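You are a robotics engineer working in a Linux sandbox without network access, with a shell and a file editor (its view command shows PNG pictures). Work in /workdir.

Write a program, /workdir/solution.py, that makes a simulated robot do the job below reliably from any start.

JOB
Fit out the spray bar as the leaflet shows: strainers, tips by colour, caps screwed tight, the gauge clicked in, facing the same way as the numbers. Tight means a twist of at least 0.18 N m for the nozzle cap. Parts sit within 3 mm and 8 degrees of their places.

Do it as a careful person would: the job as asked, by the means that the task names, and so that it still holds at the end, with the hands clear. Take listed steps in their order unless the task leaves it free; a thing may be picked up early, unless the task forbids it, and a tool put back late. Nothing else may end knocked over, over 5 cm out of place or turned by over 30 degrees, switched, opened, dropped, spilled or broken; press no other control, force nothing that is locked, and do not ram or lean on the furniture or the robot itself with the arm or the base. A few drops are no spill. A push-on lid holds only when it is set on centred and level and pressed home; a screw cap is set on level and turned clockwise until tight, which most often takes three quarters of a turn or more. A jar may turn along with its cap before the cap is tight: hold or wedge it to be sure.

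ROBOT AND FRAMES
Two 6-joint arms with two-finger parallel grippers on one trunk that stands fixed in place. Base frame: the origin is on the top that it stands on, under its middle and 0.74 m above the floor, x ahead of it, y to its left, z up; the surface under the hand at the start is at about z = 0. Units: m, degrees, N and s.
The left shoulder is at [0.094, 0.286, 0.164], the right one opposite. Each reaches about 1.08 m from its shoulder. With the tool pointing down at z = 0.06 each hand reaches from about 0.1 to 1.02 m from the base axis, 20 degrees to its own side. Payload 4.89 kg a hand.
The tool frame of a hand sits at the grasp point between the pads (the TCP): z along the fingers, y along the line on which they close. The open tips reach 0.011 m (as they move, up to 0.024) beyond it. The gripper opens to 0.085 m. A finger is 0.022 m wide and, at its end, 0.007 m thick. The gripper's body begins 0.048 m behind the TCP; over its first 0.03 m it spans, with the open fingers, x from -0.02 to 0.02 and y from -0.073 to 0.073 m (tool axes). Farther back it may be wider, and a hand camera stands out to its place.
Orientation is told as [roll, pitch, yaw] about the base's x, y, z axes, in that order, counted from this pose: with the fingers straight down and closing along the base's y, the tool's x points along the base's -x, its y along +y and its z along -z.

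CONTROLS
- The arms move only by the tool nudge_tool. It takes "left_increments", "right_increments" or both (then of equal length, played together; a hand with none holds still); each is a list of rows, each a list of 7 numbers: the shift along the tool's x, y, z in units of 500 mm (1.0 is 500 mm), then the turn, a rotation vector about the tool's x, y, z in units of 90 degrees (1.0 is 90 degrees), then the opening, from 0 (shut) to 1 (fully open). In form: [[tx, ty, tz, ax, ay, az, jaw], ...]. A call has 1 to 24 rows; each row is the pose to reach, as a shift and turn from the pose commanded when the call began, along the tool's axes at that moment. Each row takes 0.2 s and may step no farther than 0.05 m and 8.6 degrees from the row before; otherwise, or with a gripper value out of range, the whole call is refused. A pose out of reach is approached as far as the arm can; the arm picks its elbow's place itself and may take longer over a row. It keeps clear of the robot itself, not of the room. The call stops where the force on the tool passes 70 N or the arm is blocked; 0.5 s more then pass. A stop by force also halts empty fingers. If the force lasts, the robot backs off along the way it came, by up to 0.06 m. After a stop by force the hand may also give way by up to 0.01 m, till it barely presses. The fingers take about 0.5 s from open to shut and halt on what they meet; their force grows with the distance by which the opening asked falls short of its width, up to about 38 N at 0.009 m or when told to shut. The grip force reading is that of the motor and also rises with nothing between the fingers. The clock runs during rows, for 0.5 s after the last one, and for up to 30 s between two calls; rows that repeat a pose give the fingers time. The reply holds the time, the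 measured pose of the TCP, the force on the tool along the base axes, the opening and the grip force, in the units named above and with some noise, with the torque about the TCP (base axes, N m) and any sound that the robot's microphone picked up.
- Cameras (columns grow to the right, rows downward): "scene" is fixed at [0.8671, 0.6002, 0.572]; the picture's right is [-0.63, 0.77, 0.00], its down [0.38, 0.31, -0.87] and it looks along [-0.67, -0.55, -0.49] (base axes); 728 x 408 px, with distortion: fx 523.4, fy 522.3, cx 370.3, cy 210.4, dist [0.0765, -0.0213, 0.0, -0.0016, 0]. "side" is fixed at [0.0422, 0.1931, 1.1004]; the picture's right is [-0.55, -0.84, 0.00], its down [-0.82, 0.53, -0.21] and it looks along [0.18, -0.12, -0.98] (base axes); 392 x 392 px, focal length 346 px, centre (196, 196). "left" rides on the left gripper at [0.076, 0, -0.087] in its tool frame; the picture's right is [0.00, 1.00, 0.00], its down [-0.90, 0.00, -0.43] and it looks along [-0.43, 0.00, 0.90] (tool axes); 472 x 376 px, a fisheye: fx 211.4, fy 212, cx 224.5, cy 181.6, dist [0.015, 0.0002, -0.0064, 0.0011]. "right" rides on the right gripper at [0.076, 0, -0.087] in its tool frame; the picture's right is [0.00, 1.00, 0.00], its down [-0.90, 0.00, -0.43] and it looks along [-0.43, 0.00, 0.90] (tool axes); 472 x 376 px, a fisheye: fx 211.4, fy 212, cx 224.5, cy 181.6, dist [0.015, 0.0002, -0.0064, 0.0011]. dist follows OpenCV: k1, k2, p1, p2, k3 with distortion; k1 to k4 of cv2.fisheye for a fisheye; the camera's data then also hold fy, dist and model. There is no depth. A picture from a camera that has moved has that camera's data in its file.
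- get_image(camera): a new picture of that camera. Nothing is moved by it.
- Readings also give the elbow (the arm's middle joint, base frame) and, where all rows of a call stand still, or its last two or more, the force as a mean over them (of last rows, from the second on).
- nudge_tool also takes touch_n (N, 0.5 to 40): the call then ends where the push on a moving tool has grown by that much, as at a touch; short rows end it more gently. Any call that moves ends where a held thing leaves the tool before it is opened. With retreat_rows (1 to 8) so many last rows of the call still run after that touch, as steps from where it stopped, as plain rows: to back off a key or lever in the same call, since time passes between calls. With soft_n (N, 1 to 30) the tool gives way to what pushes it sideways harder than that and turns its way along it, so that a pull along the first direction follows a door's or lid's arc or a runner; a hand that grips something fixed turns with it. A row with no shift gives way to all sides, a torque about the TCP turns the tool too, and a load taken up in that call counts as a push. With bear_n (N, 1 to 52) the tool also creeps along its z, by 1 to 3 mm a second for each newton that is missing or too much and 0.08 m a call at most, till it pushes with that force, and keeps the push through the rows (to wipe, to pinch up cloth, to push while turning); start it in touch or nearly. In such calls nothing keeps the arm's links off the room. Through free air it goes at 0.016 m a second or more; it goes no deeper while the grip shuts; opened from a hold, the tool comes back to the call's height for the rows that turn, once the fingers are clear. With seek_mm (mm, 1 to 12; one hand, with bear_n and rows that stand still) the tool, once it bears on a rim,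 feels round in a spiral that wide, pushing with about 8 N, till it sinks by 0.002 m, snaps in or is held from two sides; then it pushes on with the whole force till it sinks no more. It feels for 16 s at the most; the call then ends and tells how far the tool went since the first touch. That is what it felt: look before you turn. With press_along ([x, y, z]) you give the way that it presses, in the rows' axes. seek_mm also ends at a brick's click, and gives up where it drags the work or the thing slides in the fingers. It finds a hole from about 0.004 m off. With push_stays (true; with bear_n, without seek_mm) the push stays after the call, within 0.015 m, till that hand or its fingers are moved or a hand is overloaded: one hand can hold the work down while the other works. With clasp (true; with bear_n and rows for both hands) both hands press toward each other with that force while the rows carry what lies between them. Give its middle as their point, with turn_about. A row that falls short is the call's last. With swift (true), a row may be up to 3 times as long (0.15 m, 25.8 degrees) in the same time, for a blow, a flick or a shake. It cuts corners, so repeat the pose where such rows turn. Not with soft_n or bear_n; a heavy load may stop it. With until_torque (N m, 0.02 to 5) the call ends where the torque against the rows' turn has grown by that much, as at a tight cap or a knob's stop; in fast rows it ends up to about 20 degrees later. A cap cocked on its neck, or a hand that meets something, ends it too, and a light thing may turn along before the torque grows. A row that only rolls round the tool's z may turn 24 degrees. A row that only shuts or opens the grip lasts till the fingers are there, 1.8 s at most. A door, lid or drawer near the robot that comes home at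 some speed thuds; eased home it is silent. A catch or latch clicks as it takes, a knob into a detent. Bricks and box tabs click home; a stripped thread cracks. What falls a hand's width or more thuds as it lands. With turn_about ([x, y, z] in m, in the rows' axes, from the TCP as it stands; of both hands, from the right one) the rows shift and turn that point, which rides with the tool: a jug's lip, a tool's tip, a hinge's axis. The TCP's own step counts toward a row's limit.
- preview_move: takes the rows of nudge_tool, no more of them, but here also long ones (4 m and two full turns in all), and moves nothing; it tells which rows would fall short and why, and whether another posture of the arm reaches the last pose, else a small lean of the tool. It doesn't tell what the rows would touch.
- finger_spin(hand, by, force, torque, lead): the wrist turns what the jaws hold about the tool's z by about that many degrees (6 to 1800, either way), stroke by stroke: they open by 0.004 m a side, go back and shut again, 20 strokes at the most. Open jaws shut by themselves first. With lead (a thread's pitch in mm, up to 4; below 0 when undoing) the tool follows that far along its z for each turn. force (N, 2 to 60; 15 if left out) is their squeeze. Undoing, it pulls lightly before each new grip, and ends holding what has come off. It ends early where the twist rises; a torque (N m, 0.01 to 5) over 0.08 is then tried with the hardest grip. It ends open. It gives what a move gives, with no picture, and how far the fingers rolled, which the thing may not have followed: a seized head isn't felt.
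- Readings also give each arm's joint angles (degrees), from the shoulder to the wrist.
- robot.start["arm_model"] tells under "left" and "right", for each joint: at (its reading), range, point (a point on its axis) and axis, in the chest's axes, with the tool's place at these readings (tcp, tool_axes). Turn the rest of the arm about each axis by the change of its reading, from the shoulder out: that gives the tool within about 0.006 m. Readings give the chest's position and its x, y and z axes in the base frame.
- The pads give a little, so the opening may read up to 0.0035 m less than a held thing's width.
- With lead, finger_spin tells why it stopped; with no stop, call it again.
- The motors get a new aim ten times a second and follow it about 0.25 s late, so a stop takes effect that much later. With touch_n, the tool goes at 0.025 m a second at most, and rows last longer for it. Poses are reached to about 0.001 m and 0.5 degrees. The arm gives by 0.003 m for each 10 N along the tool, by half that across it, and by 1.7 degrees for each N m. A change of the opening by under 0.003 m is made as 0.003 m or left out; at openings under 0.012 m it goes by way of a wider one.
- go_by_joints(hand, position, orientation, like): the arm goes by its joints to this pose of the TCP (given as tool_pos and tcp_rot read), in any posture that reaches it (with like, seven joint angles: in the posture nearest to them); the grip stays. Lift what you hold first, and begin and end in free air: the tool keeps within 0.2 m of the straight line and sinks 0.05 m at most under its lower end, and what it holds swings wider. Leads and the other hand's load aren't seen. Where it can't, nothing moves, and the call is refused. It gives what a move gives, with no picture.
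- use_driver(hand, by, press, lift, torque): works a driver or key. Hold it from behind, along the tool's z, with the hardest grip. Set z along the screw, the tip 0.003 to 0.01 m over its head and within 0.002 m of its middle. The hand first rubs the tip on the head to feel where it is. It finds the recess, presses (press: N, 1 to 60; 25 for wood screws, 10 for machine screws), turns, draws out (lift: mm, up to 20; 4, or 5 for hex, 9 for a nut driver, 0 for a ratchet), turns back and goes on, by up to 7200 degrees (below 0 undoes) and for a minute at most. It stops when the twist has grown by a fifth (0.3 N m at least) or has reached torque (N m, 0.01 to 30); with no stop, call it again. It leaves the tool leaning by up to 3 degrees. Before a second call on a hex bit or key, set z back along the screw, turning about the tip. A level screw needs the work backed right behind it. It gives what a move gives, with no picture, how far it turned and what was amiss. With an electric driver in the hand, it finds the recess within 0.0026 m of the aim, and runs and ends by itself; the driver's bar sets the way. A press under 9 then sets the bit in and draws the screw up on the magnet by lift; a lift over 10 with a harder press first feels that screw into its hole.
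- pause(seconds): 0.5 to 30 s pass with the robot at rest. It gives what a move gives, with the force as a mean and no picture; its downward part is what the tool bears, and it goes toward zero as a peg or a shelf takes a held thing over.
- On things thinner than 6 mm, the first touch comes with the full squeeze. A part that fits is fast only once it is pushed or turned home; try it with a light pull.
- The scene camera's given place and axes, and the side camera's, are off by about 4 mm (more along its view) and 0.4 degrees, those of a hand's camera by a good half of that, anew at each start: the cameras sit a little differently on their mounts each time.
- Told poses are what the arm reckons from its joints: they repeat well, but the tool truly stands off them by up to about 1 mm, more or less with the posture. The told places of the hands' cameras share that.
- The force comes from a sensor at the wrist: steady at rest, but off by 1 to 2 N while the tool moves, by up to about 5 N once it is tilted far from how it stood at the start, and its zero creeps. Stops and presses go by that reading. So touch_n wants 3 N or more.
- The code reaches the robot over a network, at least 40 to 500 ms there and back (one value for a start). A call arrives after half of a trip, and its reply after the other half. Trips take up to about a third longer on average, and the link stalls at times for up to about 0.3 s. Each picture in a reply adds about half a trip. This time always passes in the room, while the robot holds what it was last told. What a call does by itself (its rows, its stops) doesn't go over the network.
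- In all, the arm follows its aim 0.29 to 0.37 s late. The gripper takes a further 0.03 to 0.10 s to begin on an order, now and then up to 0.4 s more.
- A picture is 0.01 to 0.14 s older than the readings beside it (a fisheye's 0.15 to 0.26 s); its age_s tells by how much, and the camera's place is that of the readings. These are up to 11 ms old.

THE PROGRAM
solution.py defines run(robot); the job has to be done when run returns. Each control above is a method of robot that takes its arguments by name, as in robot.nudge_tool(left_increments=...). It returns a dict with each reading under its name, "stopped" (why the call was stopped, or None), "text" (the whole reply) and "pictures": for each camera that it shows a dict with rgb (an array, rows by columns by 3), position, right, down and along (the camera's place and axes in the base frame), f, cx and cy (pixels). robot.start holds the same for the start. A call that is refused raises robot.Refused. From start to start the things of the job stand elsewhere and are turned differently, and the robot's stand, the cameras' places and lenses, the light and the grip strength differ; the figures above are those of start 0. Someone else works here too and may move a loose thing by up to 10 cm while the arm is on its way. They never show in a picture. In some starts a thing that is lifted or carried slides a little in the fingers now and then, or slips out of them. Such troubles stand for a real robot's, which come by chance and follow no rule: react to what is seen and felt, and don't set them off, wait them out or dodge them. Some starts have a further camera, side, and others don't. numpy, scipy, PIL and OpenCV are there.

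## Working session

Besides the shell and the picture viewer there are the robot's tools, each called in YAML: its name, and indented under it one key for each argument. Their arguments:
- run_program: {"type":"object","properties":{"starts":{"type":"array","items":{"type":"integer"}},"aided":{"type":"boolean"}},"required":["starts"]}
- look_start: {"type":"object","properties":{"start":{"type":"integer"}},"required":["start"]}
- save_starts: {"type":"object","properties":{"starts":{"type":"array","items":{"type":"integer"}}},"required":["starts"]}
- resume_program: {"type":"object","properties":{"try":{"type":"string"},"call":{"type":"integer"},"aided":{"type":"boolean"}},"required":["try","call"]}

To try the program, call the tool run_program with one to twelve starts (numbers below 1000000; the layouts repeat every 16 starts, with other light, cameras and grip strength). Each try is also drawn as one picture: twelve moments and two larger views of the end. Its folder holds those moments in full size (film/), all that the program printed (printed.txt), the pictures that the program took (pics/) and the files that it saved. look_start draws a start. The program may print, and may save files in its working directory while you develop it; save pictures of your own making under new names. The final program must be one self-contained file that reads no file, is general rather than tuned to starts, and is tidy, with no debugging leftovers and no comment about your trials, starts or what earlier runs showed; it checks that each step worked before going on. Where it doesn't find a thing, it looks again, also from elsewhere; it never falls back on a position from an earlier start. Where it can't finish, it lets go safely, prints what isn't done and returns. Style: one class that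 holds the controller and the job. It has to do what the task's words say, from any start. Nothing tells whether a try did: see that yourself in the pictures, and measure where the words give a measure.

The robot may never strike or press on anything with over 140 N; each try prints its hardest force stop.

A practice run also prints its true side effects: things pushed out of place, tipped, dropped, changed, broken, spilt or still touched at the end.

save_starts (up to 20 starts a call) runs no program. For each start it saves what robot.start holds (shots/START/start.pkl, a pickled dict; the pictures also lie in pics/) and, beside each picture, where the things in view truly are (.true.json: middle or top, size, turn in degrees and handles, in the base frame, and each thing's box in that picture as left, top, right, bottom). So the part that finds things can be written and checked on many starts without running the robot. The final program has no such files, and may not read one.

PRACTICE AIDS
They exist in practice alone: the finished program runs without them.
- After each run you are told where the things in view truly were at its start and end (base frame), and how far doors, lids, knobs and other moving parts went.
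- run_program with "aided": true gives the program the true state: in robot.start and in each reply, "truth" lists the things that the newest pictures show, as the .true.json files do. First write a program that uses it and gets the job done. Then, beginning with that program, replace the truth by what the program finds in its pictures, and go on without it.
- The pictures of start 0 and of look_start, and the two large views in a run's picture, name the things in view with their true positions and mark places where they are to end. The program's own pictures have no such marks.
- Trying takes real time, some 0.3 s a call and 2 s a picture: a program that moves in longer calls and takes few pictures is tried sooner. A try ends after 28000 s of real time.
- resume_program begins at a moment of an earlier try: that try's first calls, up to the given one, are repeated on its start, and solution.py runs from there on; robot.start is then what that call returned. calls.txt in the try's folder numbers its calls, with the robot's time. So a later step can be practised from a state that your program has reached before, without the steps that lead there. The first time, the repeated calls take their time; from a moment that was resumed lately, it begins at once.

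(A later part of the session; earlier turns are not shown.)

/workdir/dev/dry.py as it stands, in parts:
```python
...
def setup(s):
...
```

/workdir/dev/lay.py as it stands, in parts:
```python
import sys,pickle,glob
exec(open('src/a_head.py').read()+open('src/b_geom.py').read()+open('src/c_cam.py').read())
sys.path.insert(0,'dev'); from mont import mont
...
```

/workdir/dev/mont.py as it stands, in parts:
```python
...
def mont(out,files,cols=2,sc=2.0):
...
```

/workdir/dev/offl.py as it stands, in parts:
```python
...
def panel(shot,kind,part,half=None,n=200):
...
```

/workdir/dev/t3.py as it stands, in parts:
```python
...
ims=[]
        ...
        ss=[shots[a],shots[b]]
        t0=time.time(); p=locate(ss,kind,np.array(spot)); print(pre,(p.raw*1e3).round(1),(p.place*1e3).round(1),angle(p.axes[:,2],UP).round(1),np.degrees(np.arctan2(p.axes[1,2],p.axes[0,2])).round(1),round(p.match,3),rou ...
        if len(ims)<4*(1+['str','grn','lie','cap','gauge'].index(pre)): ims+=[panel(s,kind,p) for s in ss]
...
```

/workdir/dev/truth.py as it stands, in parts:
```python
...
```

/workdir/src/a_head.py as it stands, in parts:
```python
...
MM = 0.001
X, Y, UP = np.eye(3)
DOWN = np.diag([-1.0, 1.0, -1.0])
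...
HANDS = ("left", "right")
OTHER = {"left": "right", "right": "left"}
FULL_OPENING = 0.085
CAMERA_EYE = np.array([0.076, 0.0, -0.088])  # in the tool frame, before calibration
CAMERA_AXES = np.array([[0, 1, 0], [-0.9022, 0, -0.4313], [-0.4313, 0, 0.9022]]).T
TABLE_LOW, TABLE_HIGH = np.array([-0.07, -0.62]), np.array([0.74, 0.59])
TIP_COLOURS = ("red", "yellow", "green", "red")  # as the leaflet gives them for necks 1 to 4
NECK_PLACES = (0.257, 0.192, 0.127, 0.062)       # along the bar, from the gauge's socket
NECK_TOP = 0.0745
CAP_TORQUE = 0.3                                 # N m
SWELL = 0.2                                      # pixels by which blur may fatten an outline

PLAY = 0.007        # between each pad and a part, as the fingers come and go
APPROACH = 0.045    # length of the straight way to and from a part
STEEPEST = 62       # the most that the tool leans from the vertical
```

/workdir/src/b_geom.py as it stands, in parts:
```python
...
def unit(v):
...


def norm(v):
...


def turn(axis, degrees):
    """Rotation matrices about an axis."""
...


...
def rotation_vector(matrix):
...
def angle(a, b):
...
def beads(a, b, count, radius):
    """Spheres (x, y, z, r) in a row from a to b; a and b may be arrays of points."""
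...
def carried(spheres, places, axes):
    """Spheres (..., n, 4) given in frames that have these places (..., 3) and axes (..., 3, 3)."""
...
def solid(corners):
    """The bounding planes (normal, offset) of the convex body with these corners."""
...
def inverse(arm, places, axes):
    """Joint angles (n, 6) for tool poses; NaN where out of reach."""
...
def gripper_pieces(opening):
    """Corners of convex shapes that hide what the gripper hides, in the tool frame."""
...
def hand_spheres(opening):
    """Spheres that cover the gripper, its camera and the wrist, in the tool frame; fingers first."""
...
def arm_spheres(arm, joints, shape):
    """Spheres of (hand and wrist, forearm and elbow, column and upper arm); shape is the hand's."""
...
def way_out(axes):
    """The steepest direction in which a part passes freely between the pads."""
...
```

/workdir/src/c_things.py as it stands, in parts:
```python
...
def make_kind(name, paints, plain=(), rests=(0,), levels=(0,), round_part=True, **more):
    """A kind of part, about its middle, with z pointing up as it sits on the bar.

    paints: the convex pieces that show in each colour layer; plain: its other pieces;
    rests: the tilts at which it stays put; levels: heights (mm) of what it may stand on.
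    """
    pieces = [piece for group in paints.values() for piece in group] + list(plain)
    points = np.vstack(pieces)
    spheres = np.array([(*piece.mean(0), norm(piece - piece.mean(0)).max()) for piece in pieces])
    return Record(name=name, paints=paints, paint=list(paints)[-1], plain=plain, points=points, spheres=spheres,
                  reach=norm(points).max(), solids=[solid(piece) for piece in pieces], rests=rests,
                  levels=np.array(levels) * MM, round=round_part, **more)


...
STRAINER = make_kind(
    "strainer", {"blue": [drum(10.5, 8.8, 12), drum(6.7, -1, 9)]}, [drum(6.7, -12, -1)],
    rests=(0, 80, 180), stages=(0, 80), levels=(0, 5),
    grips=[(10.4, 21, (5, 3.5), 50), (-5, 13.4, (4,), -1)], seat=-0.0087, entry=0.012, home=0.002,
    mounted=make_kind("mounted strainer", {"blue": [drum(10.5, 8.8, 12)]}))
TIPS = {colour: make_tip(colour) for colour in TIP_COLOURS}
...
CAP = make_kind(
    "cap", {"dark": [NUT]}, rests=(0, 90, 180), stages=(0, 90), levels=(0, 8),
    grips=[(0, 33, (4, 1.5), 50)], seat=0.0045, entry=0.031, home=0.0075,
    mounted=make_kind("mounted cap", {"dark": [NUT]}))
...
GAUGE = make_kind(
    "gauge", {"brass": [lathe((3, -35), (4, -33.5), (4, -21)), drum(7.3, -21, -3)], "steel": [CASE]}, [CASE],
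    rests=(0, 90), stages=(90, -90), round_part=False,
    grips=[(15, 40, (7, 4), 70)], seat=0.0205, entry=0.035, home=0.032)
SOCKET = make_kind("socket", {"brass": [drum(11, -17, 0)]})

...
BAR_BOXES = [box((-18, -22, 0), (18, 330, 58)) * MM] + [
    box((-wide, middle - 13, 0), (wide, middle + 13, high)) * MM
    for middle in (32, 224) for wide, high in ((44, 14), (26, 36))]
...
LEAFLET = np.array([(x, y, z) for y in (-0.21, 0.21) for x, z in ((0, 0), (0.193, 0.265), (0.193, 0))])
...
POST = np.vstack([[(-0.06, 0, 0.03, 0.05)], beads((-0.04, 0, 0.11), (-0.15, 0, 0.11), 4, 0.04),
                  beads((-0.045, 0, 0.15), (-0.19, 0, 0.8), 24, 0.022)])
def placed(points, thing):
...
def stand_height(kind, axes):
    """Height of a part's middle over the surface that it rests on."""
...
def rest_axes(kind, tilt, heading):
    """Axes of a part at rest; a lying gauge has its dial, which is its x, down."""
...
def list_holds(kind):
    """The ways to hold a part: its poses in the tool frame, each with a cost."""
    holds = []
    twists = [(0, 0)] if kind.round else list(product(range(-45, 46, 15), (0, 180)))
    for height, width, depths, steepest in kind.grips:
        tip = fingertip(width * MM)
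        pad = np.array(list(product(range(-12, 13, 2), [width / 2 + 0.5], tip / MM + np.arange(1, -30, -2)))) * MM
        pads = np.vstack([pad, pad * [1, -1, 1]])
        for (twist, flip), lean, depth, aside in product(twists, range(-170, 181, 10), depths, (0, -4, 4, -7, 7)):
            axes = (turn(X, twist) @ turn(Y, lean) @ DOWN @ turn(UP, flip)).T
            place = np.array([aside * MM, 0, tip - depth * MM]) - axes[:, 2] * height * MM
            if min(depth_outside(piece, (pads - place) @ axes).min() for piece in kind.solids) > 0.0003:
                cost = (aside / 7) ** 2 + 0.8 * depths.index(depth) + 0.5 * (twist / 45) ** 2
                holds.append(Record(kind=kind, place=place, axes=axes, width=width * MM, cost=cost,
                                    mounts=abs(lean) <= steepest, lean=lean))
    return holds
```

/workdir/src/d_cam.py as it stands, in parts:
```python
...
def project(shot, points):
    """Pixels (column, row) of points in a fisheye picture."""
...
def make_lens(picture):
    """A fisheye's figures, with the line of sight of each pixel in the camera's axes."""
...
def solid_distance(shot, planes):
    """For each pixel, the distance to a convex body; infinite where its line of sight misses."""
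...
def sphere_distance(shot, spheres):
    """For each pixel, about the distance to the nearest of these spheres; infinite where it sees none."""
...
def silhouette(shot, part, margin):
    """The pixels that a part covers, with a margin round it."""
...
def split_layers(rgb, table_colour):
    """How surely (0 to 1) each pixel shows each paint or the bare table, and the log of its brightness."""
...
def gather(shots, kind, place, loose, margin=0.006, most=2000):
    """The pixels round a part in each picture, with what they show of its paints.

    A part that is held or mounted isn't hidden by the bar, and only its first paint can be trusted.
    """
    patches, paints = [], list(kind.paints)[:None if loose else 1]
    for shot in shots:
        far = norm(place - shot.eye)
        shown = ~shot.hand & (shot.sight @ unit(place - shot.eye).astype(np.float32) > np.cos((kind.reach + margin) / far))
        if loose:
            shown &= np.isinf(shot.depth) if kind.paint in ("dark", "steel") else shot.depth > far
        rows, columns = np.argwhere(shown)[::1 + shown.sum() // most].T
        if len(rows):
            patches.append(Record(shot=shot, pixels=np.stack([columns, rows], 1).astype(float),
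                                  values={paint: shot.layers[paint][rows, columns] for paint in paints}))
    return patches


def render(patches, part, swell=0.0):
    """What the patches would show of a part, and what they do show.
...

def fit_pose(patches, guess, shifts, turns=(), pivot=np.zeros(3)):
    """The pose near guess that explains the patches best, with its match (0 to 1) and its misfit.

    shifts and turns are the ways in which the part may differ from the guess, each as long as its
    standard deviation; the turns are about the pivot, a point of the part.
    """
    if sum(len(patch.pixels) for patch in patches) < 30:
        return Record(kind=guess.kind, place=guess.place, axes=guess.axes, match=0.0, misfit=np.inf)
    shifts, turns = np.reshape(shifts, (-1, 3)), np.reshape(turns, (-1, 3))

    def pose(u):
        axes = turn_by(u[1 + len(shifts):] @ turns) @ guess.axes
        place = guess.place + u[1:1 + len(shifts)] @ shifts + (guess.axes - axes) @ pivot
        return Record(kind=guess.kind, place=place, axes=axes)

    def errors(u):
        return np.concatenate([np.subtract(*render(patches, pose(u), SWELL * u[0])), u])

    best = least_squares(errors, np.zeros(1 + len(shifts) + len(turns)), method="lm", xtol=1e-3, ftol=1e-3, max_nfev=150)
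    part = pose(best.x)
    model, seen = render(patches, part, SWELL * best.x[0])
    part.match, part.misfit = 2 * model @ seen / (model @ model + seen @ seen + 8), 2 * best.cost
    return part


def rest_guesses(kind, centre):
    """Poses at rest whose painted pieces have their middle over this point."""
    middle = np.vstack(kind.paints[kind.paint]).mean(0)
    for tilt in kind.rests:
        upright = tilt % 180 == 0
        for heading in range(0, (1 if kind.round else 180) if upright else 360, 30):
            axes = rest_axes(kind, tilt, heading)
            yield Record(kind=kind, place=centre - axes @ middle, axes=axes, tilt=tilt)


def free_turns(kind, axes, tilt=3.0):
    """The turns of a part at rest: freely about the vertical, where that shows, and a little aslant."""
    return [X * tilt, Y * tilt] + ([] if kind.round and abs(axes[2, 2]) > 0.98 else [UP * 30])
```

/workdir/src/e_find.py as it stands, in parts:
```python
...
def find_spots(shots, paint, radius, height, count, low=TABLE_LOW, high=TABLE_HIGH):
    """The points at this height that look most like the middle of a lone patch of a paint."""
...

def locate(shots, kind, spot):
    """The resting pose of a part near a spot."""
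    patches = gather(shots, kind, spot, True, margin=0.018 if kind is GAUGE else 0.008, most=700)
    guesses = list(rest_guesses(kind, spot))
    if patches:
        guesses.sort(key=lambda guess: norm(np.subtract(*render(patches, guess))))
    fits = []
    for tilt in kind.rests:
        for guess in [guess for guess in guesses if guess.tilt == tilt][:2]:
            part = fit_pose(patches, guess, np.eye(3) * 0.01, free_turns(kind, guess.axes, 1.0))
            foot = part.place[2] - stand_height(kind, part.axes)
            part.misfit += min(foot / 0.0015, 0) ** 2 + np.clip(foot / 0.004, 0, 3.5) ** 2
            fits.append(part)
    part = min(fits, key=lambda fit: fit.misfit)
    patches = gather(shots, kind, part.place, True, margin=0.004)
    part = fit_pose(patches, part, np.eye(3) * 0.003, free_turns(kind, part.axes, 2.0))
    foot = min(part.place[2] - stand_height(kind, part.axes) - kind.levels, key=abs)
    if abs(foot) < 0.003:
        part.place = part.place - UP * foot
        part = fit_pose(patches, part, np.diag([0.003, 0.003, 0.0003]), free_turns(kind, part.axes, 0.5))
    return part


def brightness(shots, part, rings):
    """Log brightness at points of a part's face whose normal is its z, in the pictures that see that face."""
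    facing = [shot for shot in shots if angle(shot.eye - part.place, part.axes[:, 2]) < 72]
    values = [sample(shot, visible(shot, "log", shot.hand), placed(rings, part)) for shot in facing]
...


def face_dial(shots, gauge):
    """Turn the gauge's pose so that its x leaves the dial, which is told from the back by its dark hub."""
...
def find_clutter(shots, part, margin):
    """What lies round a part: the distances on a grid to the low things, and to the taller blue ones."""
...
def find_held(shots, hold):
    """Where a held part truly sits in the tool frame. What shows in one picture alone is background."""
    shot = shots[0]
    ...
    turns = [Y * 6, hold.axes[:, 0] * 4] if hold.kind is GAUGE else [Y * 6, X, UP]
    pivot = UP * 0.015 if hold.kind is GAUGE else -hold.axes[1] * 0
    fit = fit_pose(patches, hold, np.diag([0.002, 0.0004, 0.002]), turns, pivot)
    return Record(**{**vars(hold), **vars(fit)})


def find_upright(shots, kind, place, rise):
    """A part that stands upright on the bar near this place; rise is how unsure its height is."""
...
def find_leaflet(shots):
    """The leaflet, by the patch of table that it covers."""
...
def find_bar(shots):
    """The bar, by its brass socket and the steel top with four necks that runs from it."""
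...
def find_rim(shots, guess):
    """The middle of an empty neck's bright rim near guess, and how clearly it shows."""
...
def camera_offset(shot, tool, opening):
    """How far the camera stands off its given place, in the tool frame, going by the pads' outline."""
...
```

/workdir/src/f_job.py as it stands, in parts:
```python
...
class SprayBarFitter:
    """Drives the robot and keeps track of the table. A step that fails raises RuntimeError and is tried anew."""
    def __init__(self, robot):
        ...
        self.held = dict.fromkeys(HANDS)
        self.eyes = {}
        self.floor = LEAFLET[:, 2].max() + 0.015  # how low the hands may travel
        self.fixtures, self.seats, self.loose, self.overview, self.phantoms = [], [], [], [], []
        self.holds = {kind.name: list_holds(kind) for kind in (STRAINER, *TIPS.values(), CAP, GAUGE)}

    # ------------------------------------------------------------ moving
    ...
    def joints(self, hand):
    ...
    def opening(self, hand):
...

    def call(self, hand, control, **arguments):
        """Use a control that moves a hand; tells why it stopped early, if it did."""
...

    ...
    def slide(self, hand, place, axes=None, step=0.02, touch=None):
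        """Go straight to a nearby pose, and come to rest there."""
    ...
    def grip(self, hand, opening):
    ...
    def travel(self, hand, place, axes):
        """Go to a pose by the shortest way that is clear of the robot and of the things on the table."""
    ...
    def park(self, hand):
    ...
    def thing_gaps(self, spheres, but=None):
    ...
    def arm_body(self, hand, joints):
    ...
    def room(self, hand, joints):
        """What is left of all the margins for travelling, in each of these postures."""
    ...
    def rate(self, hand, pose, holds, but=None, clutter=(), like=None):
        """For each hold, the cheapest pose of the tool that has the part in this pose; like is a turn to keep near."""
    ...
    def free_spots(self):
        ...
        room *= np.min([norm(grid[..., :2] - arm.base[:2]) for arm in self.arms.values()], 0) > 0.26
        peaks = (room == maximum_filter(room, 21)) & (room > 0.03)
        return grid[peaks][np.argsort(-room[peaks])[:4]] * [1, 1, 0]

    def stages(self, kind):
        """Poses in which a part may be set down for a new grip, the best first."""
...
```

```bash
cd /workdir && python3 - <<'E'
def sub(f,a,b,n=1):
    s=open(f).read(); assert a in s,(f,a); open(f,'w').write(s.replace(a,b,n))
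sub('src/f_job.py','''        peaks = (room == maximum_filter(room, 21)) & (room > 0.03)
        return grid[peaks][np.argsort(-room[peaks])[:4]] * [1, 1, 0]
''','''        spots = []
        while room.max() > 0.03 and len(spots) < 4:
            spots.append(grid.reshape(-1, 3)[room.argmax()])
            room *= norm(grid - spots[-1]) > 0.1
        return [spot * [1, 1, 0] for spot in spots]
''')
sub('src/f_job.py','''        self.eyes = {}
''','''        self.eyes = dict.fromkeys(HANDS, CAMERA_EYE)
        self.lenses = {}
''')
sub('src/f_job.py','''        self.holds = {kind.name: list_holds(kind) for kind in (STRAINER, *TIPS.values(), CAP, GAUGE)}
''','''        self.holds = {kind.name: list_holds(kind) for kind in KINDS}
        self.steps = [(kind, neck) for kinds in ([STRAINER] * 4, [TIPS[colour] for colour in TIP_COLOURS], [CAP] * 4)
                      for neck, kind in enumerate(kinds)] + [(GAUGE, 4)]
''')
sub('src/c_things.py','''SOCKET = make_kind(''','''KINDS = STRAINER, *TIPS.values(), CAP, GAUGE
SOCKET = make_kind(''')
sub('src/c_things.py','''    return Record(name=name, paints=paints, paint=list(paints)[-1], plain=plain, points=points, spheres=spheres,
''','''    paint = list(paints)[-1]
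    return Record(name=name, paints=paints, paint=paint, plain=plain, points=points, spheres=spheres,
                  middle=np.vstack(paints[paint]).mean(0), radius=norm(points[:, :2]).max(),
''')
sub('src/d_cam.py','''    middle = np.vstack(kind.paints[kind.paint]).mean(0)
''','')
sub('src/d_cam.py','centre - axes @ middle','centre - axes @ kind.middle')
sub('src/e_find.py','''    pivot = UP * 0.015 if hold.kind is GAUGE else -hold.axes[1] * 0
    fit = fit_pose(patches, hold, np.diag([0.002, 0.0004, 0.002]), turns, pivot)
''','''    fit = fit_pose(patches, hold, np.diag([0.002, 0.0004, 0.002]), turns, UP * hold.height)
''')
sub('src/c_things.py','width=width * MM, cost=cost,','width=width * MM, height=height * MM, cost=cost,')
sub('src/a_head.py','STEEPEST =','''# From where the table is surveyed: x, y on the hand's own side, and the tool's pitch.
VIEWPOINTS = ((0.46, 0.38, 20), (0.42, 0.13, 20)), ((0.55, 0.42, 0), (0.52, 0.06, 0), (0.36, 0.2, 25))
STEEPEST =''')
E
cat >> src/f_job.py <<'E'

    # ------------------------------------------------------------ seeing

    def photograph(self, hand):
        """A picture of a hand's camera, with how the robot stood."""
        picture = self.robot.get_image(camera=hand)["pictures"][hand]
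        if hand not in self.lenses:
            self.lenses[hand] = make_lens(picture)
        arm = arm_spheres(self.arms[hand], self.joints(hand), hand_spheres(self.opening(hand)))[1:]
        body = np.vstack([POST + [0, 0, 0, 0.02], arm[0][0], arm[1][0], self.arm_body(OTHER[hand], self.joints(OTHER[hand]))])
        return Record(side=hand, rgb=picture["rgb"], tool=self.tool(hand), opening=self.opening(hand), body=body, hold=self.held[hand])

    def develop(self, photo):
        """Add a picture's lines of sight, its colour layers, and what is known to hide things in it."""
        lens, tool = self.lenses[photo.side], photo.tool
        shot = Record(**vars(photo), lens=lens, eye=placed(self.eyes[photo.side], tool), axes=tool.axes @ CAMERA_AXES)
        shot.sight = (lens.sight @ shot.axes.T).astype(np.float32)
        fingers = [solid_distance(shot, solid(placed(piece, tool))) for piece in gripper_pieces(photo.opening)]
        shot.hand = shot.fingers = lens.outside | np.isfinite(fingers).any(0)
        if photo.hold:
            load = Record(kind=photo.hold.kind, place=placed(photo.hold.place, tool), axes=tool.axes @ photo.hold.axes)
            shot.hand = shot.fingers | silhouette(shot, load, 0.003)
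        spheres = np.vstack([photo.body, *[seat.spheres + [0, 0, 0, 0.003] for seat in self.seats]])
        shot.depth = np.min([sphere_distance(shot, spheres), *[solid_distance(shot, fixture) for fixture in self.fixtures]], 0)
        ground = shot.eye[:2] - shot.sight[..., :2] * (shot.eye[2] / np.minimum(shot.sight[..., 2:], -MM))
        table = ((ground > TABLE_LOW) & (ground < TABLE_HIGH)).all(-1) & ~shot.hand & np.isinf(shot.depth)
        shot.layers = split_layers(photo.rgb, np.median(photo.rgb[table if table.any() else ~shot.hand], 0).astype(np.float32))
        return shot

    def inspect(self, hand, pose, target):
        """Two pictures of a target from either side, with the tool turned as it is in this pose and a little off it."""
        offsets = np.array(list(product((-15, 15), range(-80, 81, 20), (-50, -80), (10, 35, 70)))) * MM
        places = placed(offsets[:, :3], pose) + offsets[:, 3:] * UP
        eyes = places + pose.axes @ self.eyes[hand]
        hidden = self.thing_gaps(beads(target, eyes, 9, 0.005)[:, 2:]).min(1) < 0
        costs = norm(eyes - target) / 0.04 + (offsets[:, 1] / 0.06) ** 2 + (offsets[:, 0] > 0) + 3 * hidden
        costs[self.room(hand, inverse(self.arms[hand], places, [pose.axes] * len(places))) < 0] = np.inf
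        pairs = costs + costs[:, None] + np.maximum(24 - angle(eyes - target, eyes[:, None] - target), 0) / 2
        if np.isinf(pairs.min()):
            raise RuntimeError(f"the {hand} hand has no room to look")
        shots = []
        for place in sorted(places[list(np.unravel_index(pairs.argmin(), pairs.shape))], key=lambda p: norm(p - self.tool(hand).place)):
            self.travel(hand, place, pose.axes)
            shots.append(self.develop(self.photograph(hand)))
        return shots

    def sweep(self, viewpoints):
        """Pictures of the whole table."""
        photos = []
        for hand in HANDS[::-1]:
            self.park(OTHER[hand])
            self.jaws[hand] = FULL_OPENING
            for x, y, pitch in viewpoints:
                self.travel(hand, np.array([x, y * np.sign(self.arms[hand].base[1]), 0.34]), turn(Y, pitch) @ DOWN)
                photos.append(self.photograph(hand))
        return photos

    def find_fixtures(self):
        """Calibrate the cameras on the pads, and find the leaflet and the bar."""
        for hand in HANDS:
            place = self.tool(hand).place
            self.slide(hand, place + UP * max(0.35 - place[2], 0))
        photos = []
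        for viewpoints in VIEWPOINTS:
            photos += self.sweep(viewpoints)
            for hand in HANDS:
                fits = [camera_offset(self.develop(photo), photo.tool, photo.opening) for photo in photos if photo.side == hand]
                offsets, matches = map(np.array, zip(*fits))
                self.eyes[hand] = self.eyes[hand] + offsets[matches > 0.85 * matches.max()].mean(0)
            shots = [self.develop(photo) for photo in photos]
            leaflet, bar = find_leaflet(shots), find_bar(shots)
            if leaflet.match > 0.25 and bar.match > 0.2:
                break
        else:
            raise RuntimeError("the spray bar or its leaflet isn't found")
        self.fixtures = [solid(placed(LEAFLET * [1.1, 1.05, 1.05] - X * 0.008, leaflet))] + [solid(placed(b, bar)) for b in BAR_BOXES]
        for along in (*NECK_PLACES, 0):
            place = placed(np.array([0, along, NECK_TOP]), bar)
            self.seats.append(Record(place=place, axes=bar.axes @ turn(UP, 180), top=None, spheres=np.array([[*(place - UP * 0.008), 0.0135]])))
        self.floor = 0.035
        self.take_stock(photos)

    def take_stock(self, photos):
        """List the loose parts that are still needed."""
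        self.overview, self.loose = [self.develop(photo) for photo in photos], []
        for kind in KINDS[::-1]:
            count = sum(wanted is kind for wanted, _ in self.steps)
            spots = find_spots(self.overview, kind.paint, kind.radius, 0.016, count + 3) if count else []
            found = [locate(self.overview, kind, spot) for spot in spots if not self.claimed(spot, self.phantoms)]
            self.loose += sorted(found, key=lambda part: -part.match)[:count]

    @staticmethod
    def claimed(spot, parts):
        return any(norm((placed(part.kind.middle, part) - spot)[:2]) < 0.015 for part in parts)

    def find_again(self, shots, part):
        """Set a part's pose right from close pictures; it may have been moved. Tells how far it was off."""
        kind, middle = part.kind, placed(part.kind.middle, part)
        others = [other for other in self.loose if other is not part and other.kind is kind]
        spots = find_spots(shots, kind.paint, kind.radius, max(middle[2], 0.012), 5, middle - 0.13, middle + 0.13)
        for spot in sorted([middle, *spots], key=lambda spot: (spot is middle, norm(spot - middle))):
            seen = locate(shots, kind, spot)
            if seen.match > SURE and not self.claimed(placed(kind.middle, seen), others):
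                off = norm(seen.place - part.place)
                part.place, part.axes = seen.place, seen.axes
                if kind is GAUGE:
                    face_dial(shots, part)
                return off
        self.loose = [other for other in self.loose if other is not part]
        self.phantoms.append(part)
        raise RuntimeError(f"the {kind.name} isn't where it was seen")

    def find_seat(self, shots, seat):
        """The middle of the top of a neck or of the socket, going by what is uppermost on it."""
        if seat.top:
            seen = find_upright(shots, seat.top.mounted, seat.place + UP * seat.top.seat, 0.0007)
            place, clear = seen.place - UP * seat.top.seat, seen.match > SURE
        elif seat is self.seats[4]:
            seen = find_upright(shots, SOCKET, seat.place, 0.0007)
            place, clear = seen.place, seen.match > SURE
        else:
            place, match = find_rim(shots, seat.place)
            clear = match > 0.1
        if not clear or norm(place - seat.place) > 0.008:
            raise RuntimeError("the place on the bar doesn't look as it should")
        return place

    # ------------------------------------------------------------ handling

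    def fetch(self, part, seat):
        """Look closely at a part and lift it; returns the plan that it was taken for."""
        plan = self.plan(part, seat, find_clutter(self.overview, part, 0.006))
        for _ in range(4):
            last = plan
            self.park(OTHER[plan.hand])
            self.jaws[plan.hand] = plan.pick.hold.width + 2 * PLAY
            shots = self.inspect(plan.hand, plan.pick, part.place)
            off = self.find_again(shots, part)
            plan = self.plan(part, seat, find_clutter(shots, part, 0.002), last)
            if off < 0.025 and plan.hand == last.hand and norm(rotation_vector(plan.pick.axes.T @ last.pick.axes)) < 35:
                break
        else:
            raise RuntimeError(f"the {part.kind.name} isn't seen clearly")
        self.close_on(plan.hand, plan.pick)
        self.loose = [other for other in self.loose if other is not part]
        self.held[plan.hand] = plan.pick.hold
        self.slide(plan.hand, plan.pick.place + UP * APPROACH, step=0.012)
        return plan

    def close_on(self, hand, pick):
        """Bring the fingers round a part and shut them."""
        self.jaws[hand] = pick.hold.width + 2 * PLAY
        self.travel(hand, pick.place + way_out(pick.axes) * APPROACH, pick.axes)
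        self.slide(hand, pick.place, pick.axes, step=0.003, touch=6)
        if norm(self.tool(hand).place - pick.place) > 0.0025:
            raise RuntimeError(f"the fingers met something on their way to the {pick.hold.kind.name}")
        self.grip(hand, 0)
        if not -0.0035 < self.opening(hand) - pick.hold.width < 0.0025:
            raise RuntimeError(f"the fingers missed the {pick.hold.kind.name}")

    def let_go(self, hand):
        """Open the fingers and draw them out of the way."""
        self.held[hand] = None
        self.grip(hand, self.opening(hand) + 2 * PLAY)
        tool = self.tool(hand)
        self.slide(hand, tool.place + way_out(tool.axes) * APPROACH, step=0.012)

    def aim(self, hand, goal, like):
        """The pose of the tool that has the held part at its goal."""
        puts = self.rate(hand, goal, [self.held[hand]], goal.seat, like=like)
        if not puts:
            raise RuntimeError(f"the {goal.kind.name} can't be put in place as it is held")
        return puts[0]

    def lower(self, hand, goal, like, aside=0.0):
        """Look at the held part and its goal, and lower it till it touches; returns how far above the goal it stopped."""
        kind, seat = goal.kind, goal.seat
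        put = self.aim(hand, goal, like)
        rise = UP * (kind.entry - kind.seat if seat else 0.01)
        shots = self.inspect(hand, Record(place=put.place + rise, axes=put.axes), goal.place)
        self.held[hand] = find_held(shots, self.held[hand])
        if seat:
            goal.place = self.find_seat(shots, seat) + UP * kind.seat
        put = self.aim(hand, goal, put.axes)
        place = put.place + aside * unit(np.cross(put.axes[:, 1], UP))
        self.travel(hand, place + rise + UP * 0.025, put.axes)
        self.slide(hand, place + rise + UP * 0.003, put.axes)
        self.slide(hand, place - UP * 0.002, put.axes, step=0.0012, touch=5)
        return self.tool(hand).place[2] - place[2]

    def set_aside(self, hand, goal=None, like=None):
        """Set the held part down on a free spot of the table."""
        hold = self.held[hand]
        goal = goal or next((stage for stage in self.stages(hold.kind) if self.rate(hand, stage, [hold])), None)
        if not goal:
            raise RuntimeError(f"there is nowhere to set the {hold.kind.name} down")
        self.lower(hand, goal, like)
        self.let_go(hand)
        self.loose.insert(0, goal)

    def mount(self, hand, goal, like):
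        """Put the held part on its seat, and see that it is there."""
        kind, seat = goal.kind, goal.seat
        for aside in (0, 0.001, -0.001):
            short = self.lower(hand, goal, like, aside)
            if short < kind.home - kind.seat and (kind is not GAUGE or self.click_home(hand, short)):
                break
            self.slide(hand, self.tool(hand).place + UP * (kind.entry - kind.seat - short + 0.025), step=0.005)
        else:
            raise RuntimeError(f"the {kind.name} doesn't go in")
        tool = self.tool(hand)
        self.let_go(hand)
        if kind is CAP:
            self.tighten(hand, goal)
        elif kind is not GAUGE:
            self.check_seated(hand, tool, goal)
        seat.top = kind
        seat.spheres = np.vstack([seat.spheres, carried(kind.spheres, goal.place, goal.axes)])

    def check_seated(self, hand, pose, goal):
        """Look whether a part sits upright on its seat; returns where its middle is."""
        seen = find_upright(self.inspect(hand, pose, goal.place), goal.kind.mounted, goal.place, 0.003)
        if seen.match < SURE or norm(seen.place - goal.place) > 0.003:
            raise RuntimeError(f"the {goal.kind.name} isn't seated")
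        return seen.place

    def click_home(self, hand, short):
        """Push the gauge down into its socket; tells whether it has clicked in."""
        start = self.tool(hand).place
        self.slide(hand, start - UP * (short + 0.009), step=0.0009, touch=27)
        return "snap" in self.readings["text"] or start[2] - self.tool(hand).place[2] > short - 0.001

    def tighten(self, hand, goal):
        """Screw down a cap that is set on its neck."""
        holds = [hold for hold in self.holds[CAP.name] if hold.lean == 0 and hold.cost == 0]
        picks = self.rate(hand, goal, holds, goal.seat, like=self.tool(hand).axes)
        if not picks:
            raise RuntimeError("the cap is out of reach from above")
        pick = picks[0]
        pick.place = pick.place + (self.check_seated(hand, pick, goal) - goal.place) * [1, 1, 0]
        self.close_on(hand, pick)
        for _ in range(3):
            if "torque asked" in (self.call(hand, "finger_spin", hand=hand, by=720, force=20, torque=CAP_TORQUE, lead=1.5) or ""):
                break
        else:
            raise RuntimeError("the cap doesn't get tight")
        self.jaws[hand] = self.opening(hand)
        self.let_go(hand)

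    def back_off(self):
        """After a setback: set down what is held, and draw the hands up."""
        for hand in HANDS:
            if self.held[hand]:
                self.slide(hand, self.tool(hand).place + UP * 0.03)
                self.set_aside(hand)
            elif self.tool(hand).place[2] < 0.13:
                self.let_go(hand)

    # ------------------------------------------------------------ the job

    def attempt(self, kind, seat, number):
        """Take a part one step on; tells whether it is now on its seat."""
        if not any(part.kind is kind for part in self.loose):
            self.take_stock(self.sweep(sum(VIEWPOINTS[:1 + min(number // 2, 1)], ())))
        part = next((part for part in self.loose if part.kind is kind), None)
        if not part:
            raise RuntimeError(f"no {kind.name} is found")
        plan = self.fetch(part, seat)
        if plan.goal.seat:
            self.mount(plan.hand, plan.goal, plan.put.axes)
        else:
            self.set_aside(plan.hand, plan.goal, plan.put.axes)
        return plan.goal.seat is not None

    def fit(self, kind, seat):
        for number in range(10):
            try:
                self.back_off() if number else None
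                if self.attempt(kind, seat, number):
                    return
            except (RuntimeError, self.robot.Refused) as setback:
                self.setback(setback)
        raise RuntimeError(f"the {kind.name} could not be fitted")

    def setback(self, why):
        print("Trying again:", why)

    def run(self):
        try:
            self.find_fixtures()
            while self.steps:
                kind, neck = self.steps[0]
                self.fit(kind, self.seats[neck])
                self.steps.pop(0)
        except (RuntimeError, self.robot.Refused) as failure:
            print(f"Stopped: {failure}. Not done:", ", ".join(f"{kind.name} {neck + 1}" for kind, neck in self.steps))
        for hand in HANDS:
            self.park(hand)


def run(robot):
    SprayBarFitter(robot).run()
E
sed -i 's/^SWELL = 0.2 /SURE = 0.7                                       # the match from which a part counts as seen\nSWELL = 0.2 /' src/a_head.py
sed -i 's/    def call(self, hand, control, \*\*arguments):/    def call(self, hand, control, \/, **arguments):/' src/f_job.py
cat > dev/t2.py <<'E'
exec(open('/workdir/dev/dry.py').read().split("if __name__")[0])
for s in map(int,sys.argv[1:]):
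    J=setup(s); TT=J.loose; shots=J.overview; t0=time.time(); print('==',s,end=' ')
    for kind in KINDS[::-1]:
        out=[]; n=sum(k is kind for k,_ in J.steps)
        for spot in find_spots(shots,kind.paint,kind.radius,0.016,n+3):
            p=locate(shots,kind,spot)
            T=min([t for t in TT if t.kind.name[-3:]==kind.name[-3:]],key=lambda t:norm(t.place-p.place)); e=norm(T.place-p.place)*1e3
            tl=angle(p.axes[:,2],T.axes[:,2])
            out.append(('%.2f'%p.match+(' e%.0f'%e if e>4 else '')+(' a%.0f/%d'%(tl,T.tilt) if tl>12 else '')) if e<20 else '[%.2f]'%p.match)
        print(kind.name[:3].upper(),' '.join(out),end=' ')
    print(' t',round(time.time()-t0,1))
E
export OMP_NUM_THREADS=1; (python3 dev/t2.py 0 1 2 3 4 5 6 7 > /tmp/d1 2>&1 &  python3 dev/t2.py 8 9 10 11 12 13 14 15 > /tmp/d2 2>&1; wait); cat /tmp/d1 /tmp/d2 | sed 's/ 0\./ ./g; s/\[0\./[./g'
```

```text
== 0 GAU .98 [.78] [.84] [.74] CAP .96 .96 a180/0 .95 a180/0 .96 a180/0 [.82] [.74] [.94] GRE .92 YEL .93 a111/108 [.81] RED .94 .93 STR .92 .91 .90 .86 e7 a80/0 [.90] [.90] [.92]  t 10.4
== 1 GAU .96 [.86] [.87] [.85] CAP .96 a180/0 .96 a180/0 .96 .93 [.85] [.83] [.93] GRE .88 a179/0 YEL .88 [.71] RED .94 e6 .94 STR .89 .90 .91 .93 [.90] [.89] [.91]  t 10.2
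== 2 GAU [.85] [.80] .83 [.89] CAP .97 a180/0 .95 a179/0 .96 a179/0 .97 a180/0 [.94] [.94] [.87] GRE .93 e6 a108/0 YEL .88 [.86] RED .93 .92 STR .91 a144/80 .91 .89 .90 [.90] [.89] [.91]  t 10.6
== 3 GAU [.84] [.78] [.86] [.82] CAP .97 .97 a180/0 .97 .96 [.82] [.85] [.93] GRE .91 YEL .92 a15/41 [.08] RED .92 .93 STR .88 e5 a79/0 .87 e5 a80/0 .92 e4 .90 e5 [.90] [.89] [.91]  t 9.9
== 4 GAU .97 [.85] [.74] [.82] CAP .98 a179/0 .97 a180/0 .98 .97 [.84] [.95] [.95] GRE .91 YEL .89 [.84] RED .95 e5 .92 e6 STR .87 a139/80 .91 .92 .90 [.90] [.90] [.92]  t 10.9
== 5 GAU [.81] [.70] .96 [.86] CAP .98 .98 a180/0 .96 .93 [.83] [.75] [.95] GRE .88 a109/0 YEL .85 [.83] RED .90 .89 STR .94 .92 .93 .90 [.90] [.90] [.90]  t 10.2
== 6 GAU .97 a179/90 [.85] [.83] [.87] CAP .97 a180/0 .97 .97 .94 [.82] [.85] [.93] GRE .87 a41/0 YEL .88 a41/0 [.82] RED .93 .92 STR .89 .92 .86 a80/0 .86 e7 a80/0 [.89] [.90] [.91]  t 10.5
== 7 GAU .97 [.69] [.86] [.87] CAP .97 .96 .94 .88 [.95] [.95] [.93] GRE .91 YEL .89 [.86] RED .92 .92 STR .90 .91 .89 .90 [.89] [.87] [.88]  t 9.7
== 8 GAU .97 [.86] [.86] [.73] CAP .97 .95 a180/0 .95 a180/0 .94 [.83] [.86] [.90] GRE .93 YEL .84 [.83] RED .92 .94 STR .88 e6 a80/0 .89 e6 a80/0 .93 e4 .86 e7 a80/0 [.89] [.90] [.91]  t 10.2
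== 9 GAU [.79] [.84] [.80] [.73] CAP .94 .93 e11 .92 e4 .94 e5 [.81] [.89] [.87] GRE .89 e6 a179/0 YEL [.82] .86 a41/0 RED .92 e6 a180/0 .91 a41/0 STR .86 e9 a80/0 .86 a80/0 .91 .85 a79/0 [.88] [.90] [.91]  t 10.6
== 10 GAU .97 [.80] [.70] [.78] CAP .97 .96 .95 a180/0 .94 e4 a179/0 [.81] [.75] [.86] GRE .91 YEL .89 [.79] RED .93 .93 STR .87 e5 a80/0 .90 .86 e4 a79/0 .91 [.90] [.89] [.92]  t 10.4
== 11 GAU [.85] [.70] [.70] [.79] CAP .96 a180/0 .94 .95 a180/0 .96 e5 [.87] [.94] [.94] GRE .90 e7 YEL .90 [.76] RED .93 .90 a40/0 STR .92 .91 .92 .92 [.88] [.90] [.89]  t 13.7
== 12 GAU .98 [.77] [.84] [.86] CAP .97 .97 .97 .97 [.81] [.95] [.74] GRE .90 YEL .90 [.84] RED .92 a179/0 .93 STR .91 .90 .90 .94 [.89] [.90] [.91]  t 10.5
== 13 GAU [.73] [.84] [.82] [.84] CAP .97 .98 e5 a180/0 .97 .97 e5 a180/0 [.83] [.95] [.73] GRE .90 YEL .90 [.29] RED .93 .93 STR .92 .90 .91 .90 [.89] [.90] [.91]  t 11.4
== 14 GAU .97 [.87] [.70] [.88] CAP .97 a180/0 .97 a180/0 .96 a180/0 .95 [.91] [.91] [.84] GRE .94 YEL .90 a67/41 [.84] RED .94 .94 e4 STR .92 .91 .91 .90 [.89] [.90] [.92]  t 9.5
== 15 GAU [.85] [.70] [.89] [.82] CAP .97 .96 .95 .92 e4 a180/0 [.84] [.81] [.94] GRE .92 YEL .91 [.84] RED .93 .93 STR .88 e5 a80/0 .87 e5 a79/0 .87 e5 a80/0 .88 e7 a80/0 [.91] [.90] [.90]  t 10.0
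```

```bash
cd /workdir && python3 - <<'E'
def sub(f,a,b,n=1):
    s=open(f).read(); assert a in s,(f,a); open(f,'w').write(s.replace(a,b,n))
sub('src/c_things.py','''    paint = list(paints)[-1]
''','''    paint = next(iter(paints))
''')
sub('src/c_things.py','radius=norm(points[:, :2]).max(),','radius=norm(np.vstack(paints[paint])[:, :2]).max(),')
sub('src/c_things.py','rests=(0, 90, 180), stages=(0, 90)','rests=(0, 90), stages=(0, 90)')
sub('src/d_cam.py','''if kind.paint in ("dark", "steel") else''','''if kind in (CAP, GAUGE) else''')
sub('src/d_cam.py','''if kind in (CAP, GAUGE) else''','''if kind is CAP or kind is GAUGE else''')
s=open('src/d_cam.py').read()
i=s.index('def rest_guesses'); j=s.index('def free_turns')
s=s[:i]+'''def rest_guesses(kind, tilt, spot, sight):
    """Poses at rest whose painted pieces have their middle on this line of sight."""
    for heading in range(0, 360 if tilt % 180 else 1 if kind.round else 180, 30):
        axes = rest_axes(kind, tilt, heading)
        rise = stand_height(kind, axes) + kind.levels.mean() + axes[2] @ kind.middle - spot[2]
        yield Record(kind=kind, place=spot + sight * rise / sight[2] - axes @ kind.middle, axes=axes)


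'''+s[j:]
s=s.replace('''    model, seen = render(patches, part, SWELL * best.x[0])
    part.match, part.misfit = 2 * model @ seen / (model @ model + seen @ seen + 8), 2 * best.cost
    return part
''','''    part.match, part.misfit = agreement(patches, part), 2 * best.cost
    return part
''').replace('''def fit_pose(''','''def agreement(patches, part):
    """How well (0 to 1) a part in this pose accounts for the paint in the patches."""
    model, seen = render(patches, part) if patches else np.zeros((2, 1))
    return 2 * model @ seen / (model @ model + seen @ seen + 8)


def fit_pose(''')
open('src/d_cam.py','w').write(s)
s=open('src/e_find.py').read()
i=s.index('def locate'); j=s.index('def brightness')
s=s[:i]+'''def locate(shots, kind, spot, tilts):
    """The pose of a part that rests near a spot with one of these tilts."""
    sight = np.mean([unit(shot.eye - spot) / norm(shot.eye - spot) ** 2 for shot in shots], 0)
    patches = gather(shots, kind, spot, True, margin=0.024 if kind is GAUGE else 0.008, most=900)
    fits = []
    for tilt in tilts:
        for guess in sorted(rest_guesses(kind, tilt, spot, sight), key=lambda guess: -agreement(patches, guess))[:3]:
            part = fit_pose(patches, guess, np.eye(3) * 0.01, free_turns(kind, guess.axes, 1.0))
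            foot = part.place[2] - stand_height(kind, part.axes)
            part.misfit += min(foot / 0.0015, 0) ** 2 + np.clip(foot / 0.004, 0, 3.5) ** 2
            part.tilt = tilt
            fits.append(part)
    best = min(fits, key=lambda fit: fit.misfit)
    patches = gather(shots, kind, best.place, True, margin=0.004)
    part = fit_pose(patches, best, np.eye(3) * 0.003, free_turns(kind, best.axes, 2.0))
    if abs(angle(part.axes[:, 2], UP) - best.tilt) < 5:
        heading = part.axes[:, 2 if best.tilt % 180 else 0]
        axes = rest_axes(kind, best.tilt, np.degrees(np.arctan2(heading[1], heading[0])))
        foot = min(part.place[2] - stand_height(kind, axes) - kind.levels, key=abs)
        if abs(foot) < 0.003:
            guess = Record(kind=kind, place=part.place - sight * foot / sight[2], axes=axes)
            part = fit_pose(patches, guess, np.diag([0.003, 0.003, 0.0002]), free_turns(kind, axes, 0.0)[2:])
    part.match = agreement(gather(shots, kind, part.place, True, margin=0.003 if kind is GAUGE else 0.012), part)
    return part


'''+s[j:]
open('src/e_find.py','w').write(s)
sub('src/f_job.py','''            found = [locate(self.overview, kind, spot) for spot in spots if not self.claimed(spot, self.phantoms)]
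''','''            found = [locate(self.overview, kind, spot, kind.rests[:1 if kind.round else 2])
                     for spot in spots if not self.claimed(spot, self.phantoms + self.loose)]
''')
sub('src/f_job.py','seen = locate(shots, kind, spot)','seen = locate(shots, kind, spot, kind.rests)')
sub('dev/t2.py','locate(shots,kind,spot)','locate(shots,kind,spot,kind.rests[:1 if kind.round else 2])')
sub('dev/t3.py',"p=locate(ss,kind,np.array(spot)); print(pre,(p.raw*1e3).round(1),","p=locate(ss,kind,find_spots(ss,kind.paint,kind.radius,0.012,1,np.array(spot)-.04,np.array(spot)+.04)[0],kind.rests); print(pre,")
sub('dev/t3.py',"round(p.misfit,1),","")
E
export OMP_NUM_THREADS=1; (python3 dev/t2.py 0 1 2 3 4 5 6 7 > /tmp/d1 2>&1 &  python3 dev/t2.py 8 9 10 11 12 13 14 15 > /tmp/d2 2>&1; wait); cat /tmp/d1 /tmp/d2 | sed 's/ 0\./ ./g; s/\[0\./[./g'; python3 dev/t3.py
```

```text
== 0 GAU [.82] .98 CAP .96 .96 .94 .94 [.69] [.47] [.62] GRE .86 YEL .86 a108/108 [.76] RED .90 .93 STR .89 .86 .85 .83 [.41] [.43] [.44]  t 6.0
== 1 GAU [.37] .96 CAP .96 .96 .96 .93 [.72] [.53] [.62] GRE .83 e4 YEL .84 [.61] RED .91 e6 .90 STR .85 .85 .85 .90 [.43] [.41] [.45]  t 4.7
== 2 GAU .83 [.74] CAP .97 .95 .96 .96 [.64] [.63] [.83] GRE .93 e4 YEL .82 [.79] RED .88 .89 STR .82 e11 a80/80 .87 .82 .81 [.41] [.42] [.45]  t 5.2
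== 3 GAU [.73] .90 CAP .97 .97 .96 .96 [.72] [.70] [.62] GRE .85 YEL .87 a41/41 [.08] RED .92 .89 STR .85 .85 .89 e4 .84 e5 [.44] [.41] [.44]  t 5.5
== 4 GAU [.33] .97 CAP .98 .97 .97 .96 [.74] [.63] [.63] GRE .84 YEL .84 [.78] RED .94 e4 .87 e6 STR .73 e8 a81/80 .86 .89 .84 [.40] [.43] [.45]  t 6.0
== 5 GAU [.33] .96 CAP .98 .97 .96 .93 [.73] [.47] [.64] GRE .83 YEL .78 [.77] RED .85 .86 STR .89 .88 .89 .84 [.41] [.43] [.43]  t 4.4
== 6 GAU [.35] .96 a180/90 CAP .97 .95 .96 .94 [.73] [.55] [.62] GRE .84 YEL .83 [.72] RED .93 .88 STR .83 .90 .85 .83 [.43] [.39] [.44]  t 4.6
== 7 GAU [.81] .97 CAP .96 .96 .94 .87 [.63] [.63] [.62] GRE .82 a108/108 YEL .84 [.82] RED .88 .86 a108/108 STR .84 .85 .83 .84 [.41] [.39] [.43]  t 3.7
== 8 GAU [.32] .97 CAP .96 .95 .95 .94 [.74] [.72] [.72] GRE .86 YEL .77 [.77] RED .88 .89 STR .87 .86 .90 e4 .83 [.41] [.44] [.44]  t 5.8
== 9 GAU [.33] .83 e5 CAP .94 .93 e11 .91 e4 .94 e5 [.72] [.69] [.62] GRE .81 YEL [.77] .81 RED .92 .87 STR .85 .83 e7 .89 .82 e4 [.42] [.41] [.44]  t 5.1
== 10 GAU [.78] .97 CAP .96 .96 .95 .93 [.70] [.47] [.71] GRE .85 YEL .84 [.76] RED .88 .89 STR .86 .85 .83 .87 [.40] [.43] [.44]  t 5.3
== 11 GAU [.32] .48 CAP .97 e4 .93 .95 .95 e5 [.71] [.62] [.62] GRE .82 e7 YEL .85 [.68] RED .87 e4 a108/108 .87 e7 STR .83 e10 a80/80 .86 .86 .88 [.41] [.44] [.44]  t 4.3
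== 12 GAU [.35] .98 CAP .97 .96 .97 .97 [.74] [.64] [.47] GRE .83 YEL .86 [.77] RED .94 e5 .89 STR .85 .85 .87 .90 [.41] [.44] [.45]  t 4.4
== 13 GAU [.32] .94 e6 CAP .96 .97 .95 .97 [.70] [.63] [.45] GRE .83 YEL .85 [.39] RED .91 .89 STR .90 .85 .88 .85 [.42] [.40] [.43]  t 4.1
== 14 GAU [.82] .97 CAP .96 .97 .96 .94 [.62] [.62] [.74] GRE .88 YEL .88 e7 a41/41 [.77] RED .90 .94 e4 STR .87 .87 .85 .85 [.41] [.43] [.44]  t 4.6
== 15 GAU [.36] .84 CAP .96 .95 .95 .91 [.72] [.73] [.63] GRE .88 YEL .86 [.76] RED .88 .89 STR .87 .81 .83 .84 [.44] [.43] [.42]  t 5.7
str [395.6 355.9  12. ] 0.0 0.0 0.968 t 0.4
str [395.5 355.9  11.9] 0.0 0.0 0.945 t 0.5
str [395.5 355.6  11.9] 0.0 0.0 0.958 t 0.3
str [395.8 355.8  11.9] 0.0 0.0 0.952 t 0.4
str [395.8 355.6  12. ] 0.0 0.0 0.957 t 0.3
str [396.  355.9  12. ] 0.0 0.0 0.973 t 0.4
grn [420.  238.4  11.9] 0.0 0.0 0.911 t 0.6
grn [420.  238.4  11.9] 0.0 0.0 0.9 t 0.6
grn [419.8 238.5  12. ] 0.0 0.0 0.91 t 0.6
grn [419.7 238.4  12. ] 0.0 0.0 0.9 t 0.6
grn [420.1 238.5  12. ] 0.0 0.0 0.909 t 0.8
grn [419.9 238.7  12. ] 0.0 0.0 0.952 t 0.5
grn [419.9 238.5  11.9] 0.0 0.0 0.96 t 0.6
grn [419.9 239.   12. ] 0.0 0.0 0.948 t 0.5
grn [420.  238.6  12. ] 0.0 0.0 0.955 t 0.4
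lie [321.5 422.7   9. ] 108.0 101.5 0.963 t 0.6
lie [321.4 422.7   9. ] 108.0 101.2 0.963 t 0.6
lie [321.6 422.7   9. ] 108.0 101.4 0.953 t 0.6
lie [321.6 422.4   9. ] 108.0 101.5 0.96 t 0.5
lie [321.7 422.3   9. ] 108.0 102.2 0.963 t 0.6
cap [ 182.2 -167.5    9.8] 0.0 0.0 0.954 t 0.1
cap [ 182.3 -167.5    9.7] 0.0 0.0 0.96 t 0.1
cap [ 182.2 -167.4    9.7] 0.0 0.0 0.952 t 0.1
cap [ 182.4 -167.5    9.6] 0.0 0.0 0.959 t 0.1
gauge [448.6 -81.9  10.9] 90.0 50.9 0.981 t 1.0
gauge [448.6 -82.   10.9] 90.0 51.8 0.982 t 0.9
gauge [448.7 -81.9  10.9] 90.0 51.1 0.981 t 1.1
gauge [448.8 -82.   11. ] 90.0 50.4 0.983 t 1.7
gauge [448.8 -82.2  11. ] 90.0 50.8 0.982 t 1.6
gauge [449.4 -82.   10.9] 90.0 49.6 0.982 t 1.1
gauge [448.9 -82.2  11. ] 90.0 49.6 0.982 t 1.0
gauge [449.  -82.2  11. ] 90.0 50.5 0.982 t 1.1
gauge [448.8 -82.4  11. ] 90.0 50.4 0.981 t 1.0
```

```bash
cd /workdir && cat > dev/t6.py <<'E'
exec(open('/workdir/dev/dry.py').read().split("if __name__")[0])
ims=[]
for s in (2,9,11,15,3):
    J=setup(s); G=[p for p in J.loose if p.kind is GAUGE][0]
    sp=find_spots(J.overview,'brass',GAUGE.radius,0.016,2); p=min([locate(J.overview,GAUGE,x,(0,90)) for x in sp],key=lambda p:norm(p.place-G.place))
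    ss=sorted(J.overview,key=lambda q:norm(q.eye-G.place))[:3]
    ims+=[panel(q,GAUGE,p,n=150) for q in ss]
    c=placed(UP*0.015,G)+UP*0.011
    print(s,[ (q.rgb[tuple(project(q,c).round().astype(int)[::-1])].tolist(),np.median(q.rgb[60:180,150:300].reshape(-1,3),0).tolist()) for q in ss])
mont('v/a.png',ims,3,1.2)
E
OMP_NUM_THREADS=1 python3 dev/t6.py
```

```text
2 [([177, 212, 238], [172.0, 192.0, 186.0]), ([255, 255, 255], [179.0, 201.0, 198.0]), ([157, 174, 192], [188.0, 189.0, 173.0])]
9 [([229, 253, 254], [144.0, 153.0, 135.0]), ([252, 255, 255], [156.0, 164.0, 147.0]), ([148, 172, 187], [144.0, 153.0, 138.0])]
11 [([251, 254, 253], [178.0, 187.0, 173.0]), ([27, 33, 36], [175.0, 183.0, 167.0]), ([157, 170, 181], [188.0, 184.0, 164.0])]
15 [([138, 160, 173], [168.0, 179.0, 164.0]), ([253, 255, 255], [159.0, 169.0, 154.0]), ([152, 178, 197], [168.0, 177.0, 163.0])]
3 [([144, 167, 181], [132.0, 141.0, 132.0]), ([177, 198, 216], [134.0, 143.0, 132.0]), ([165, 183, 188], [143.0, 146.0, 129.0])]
```

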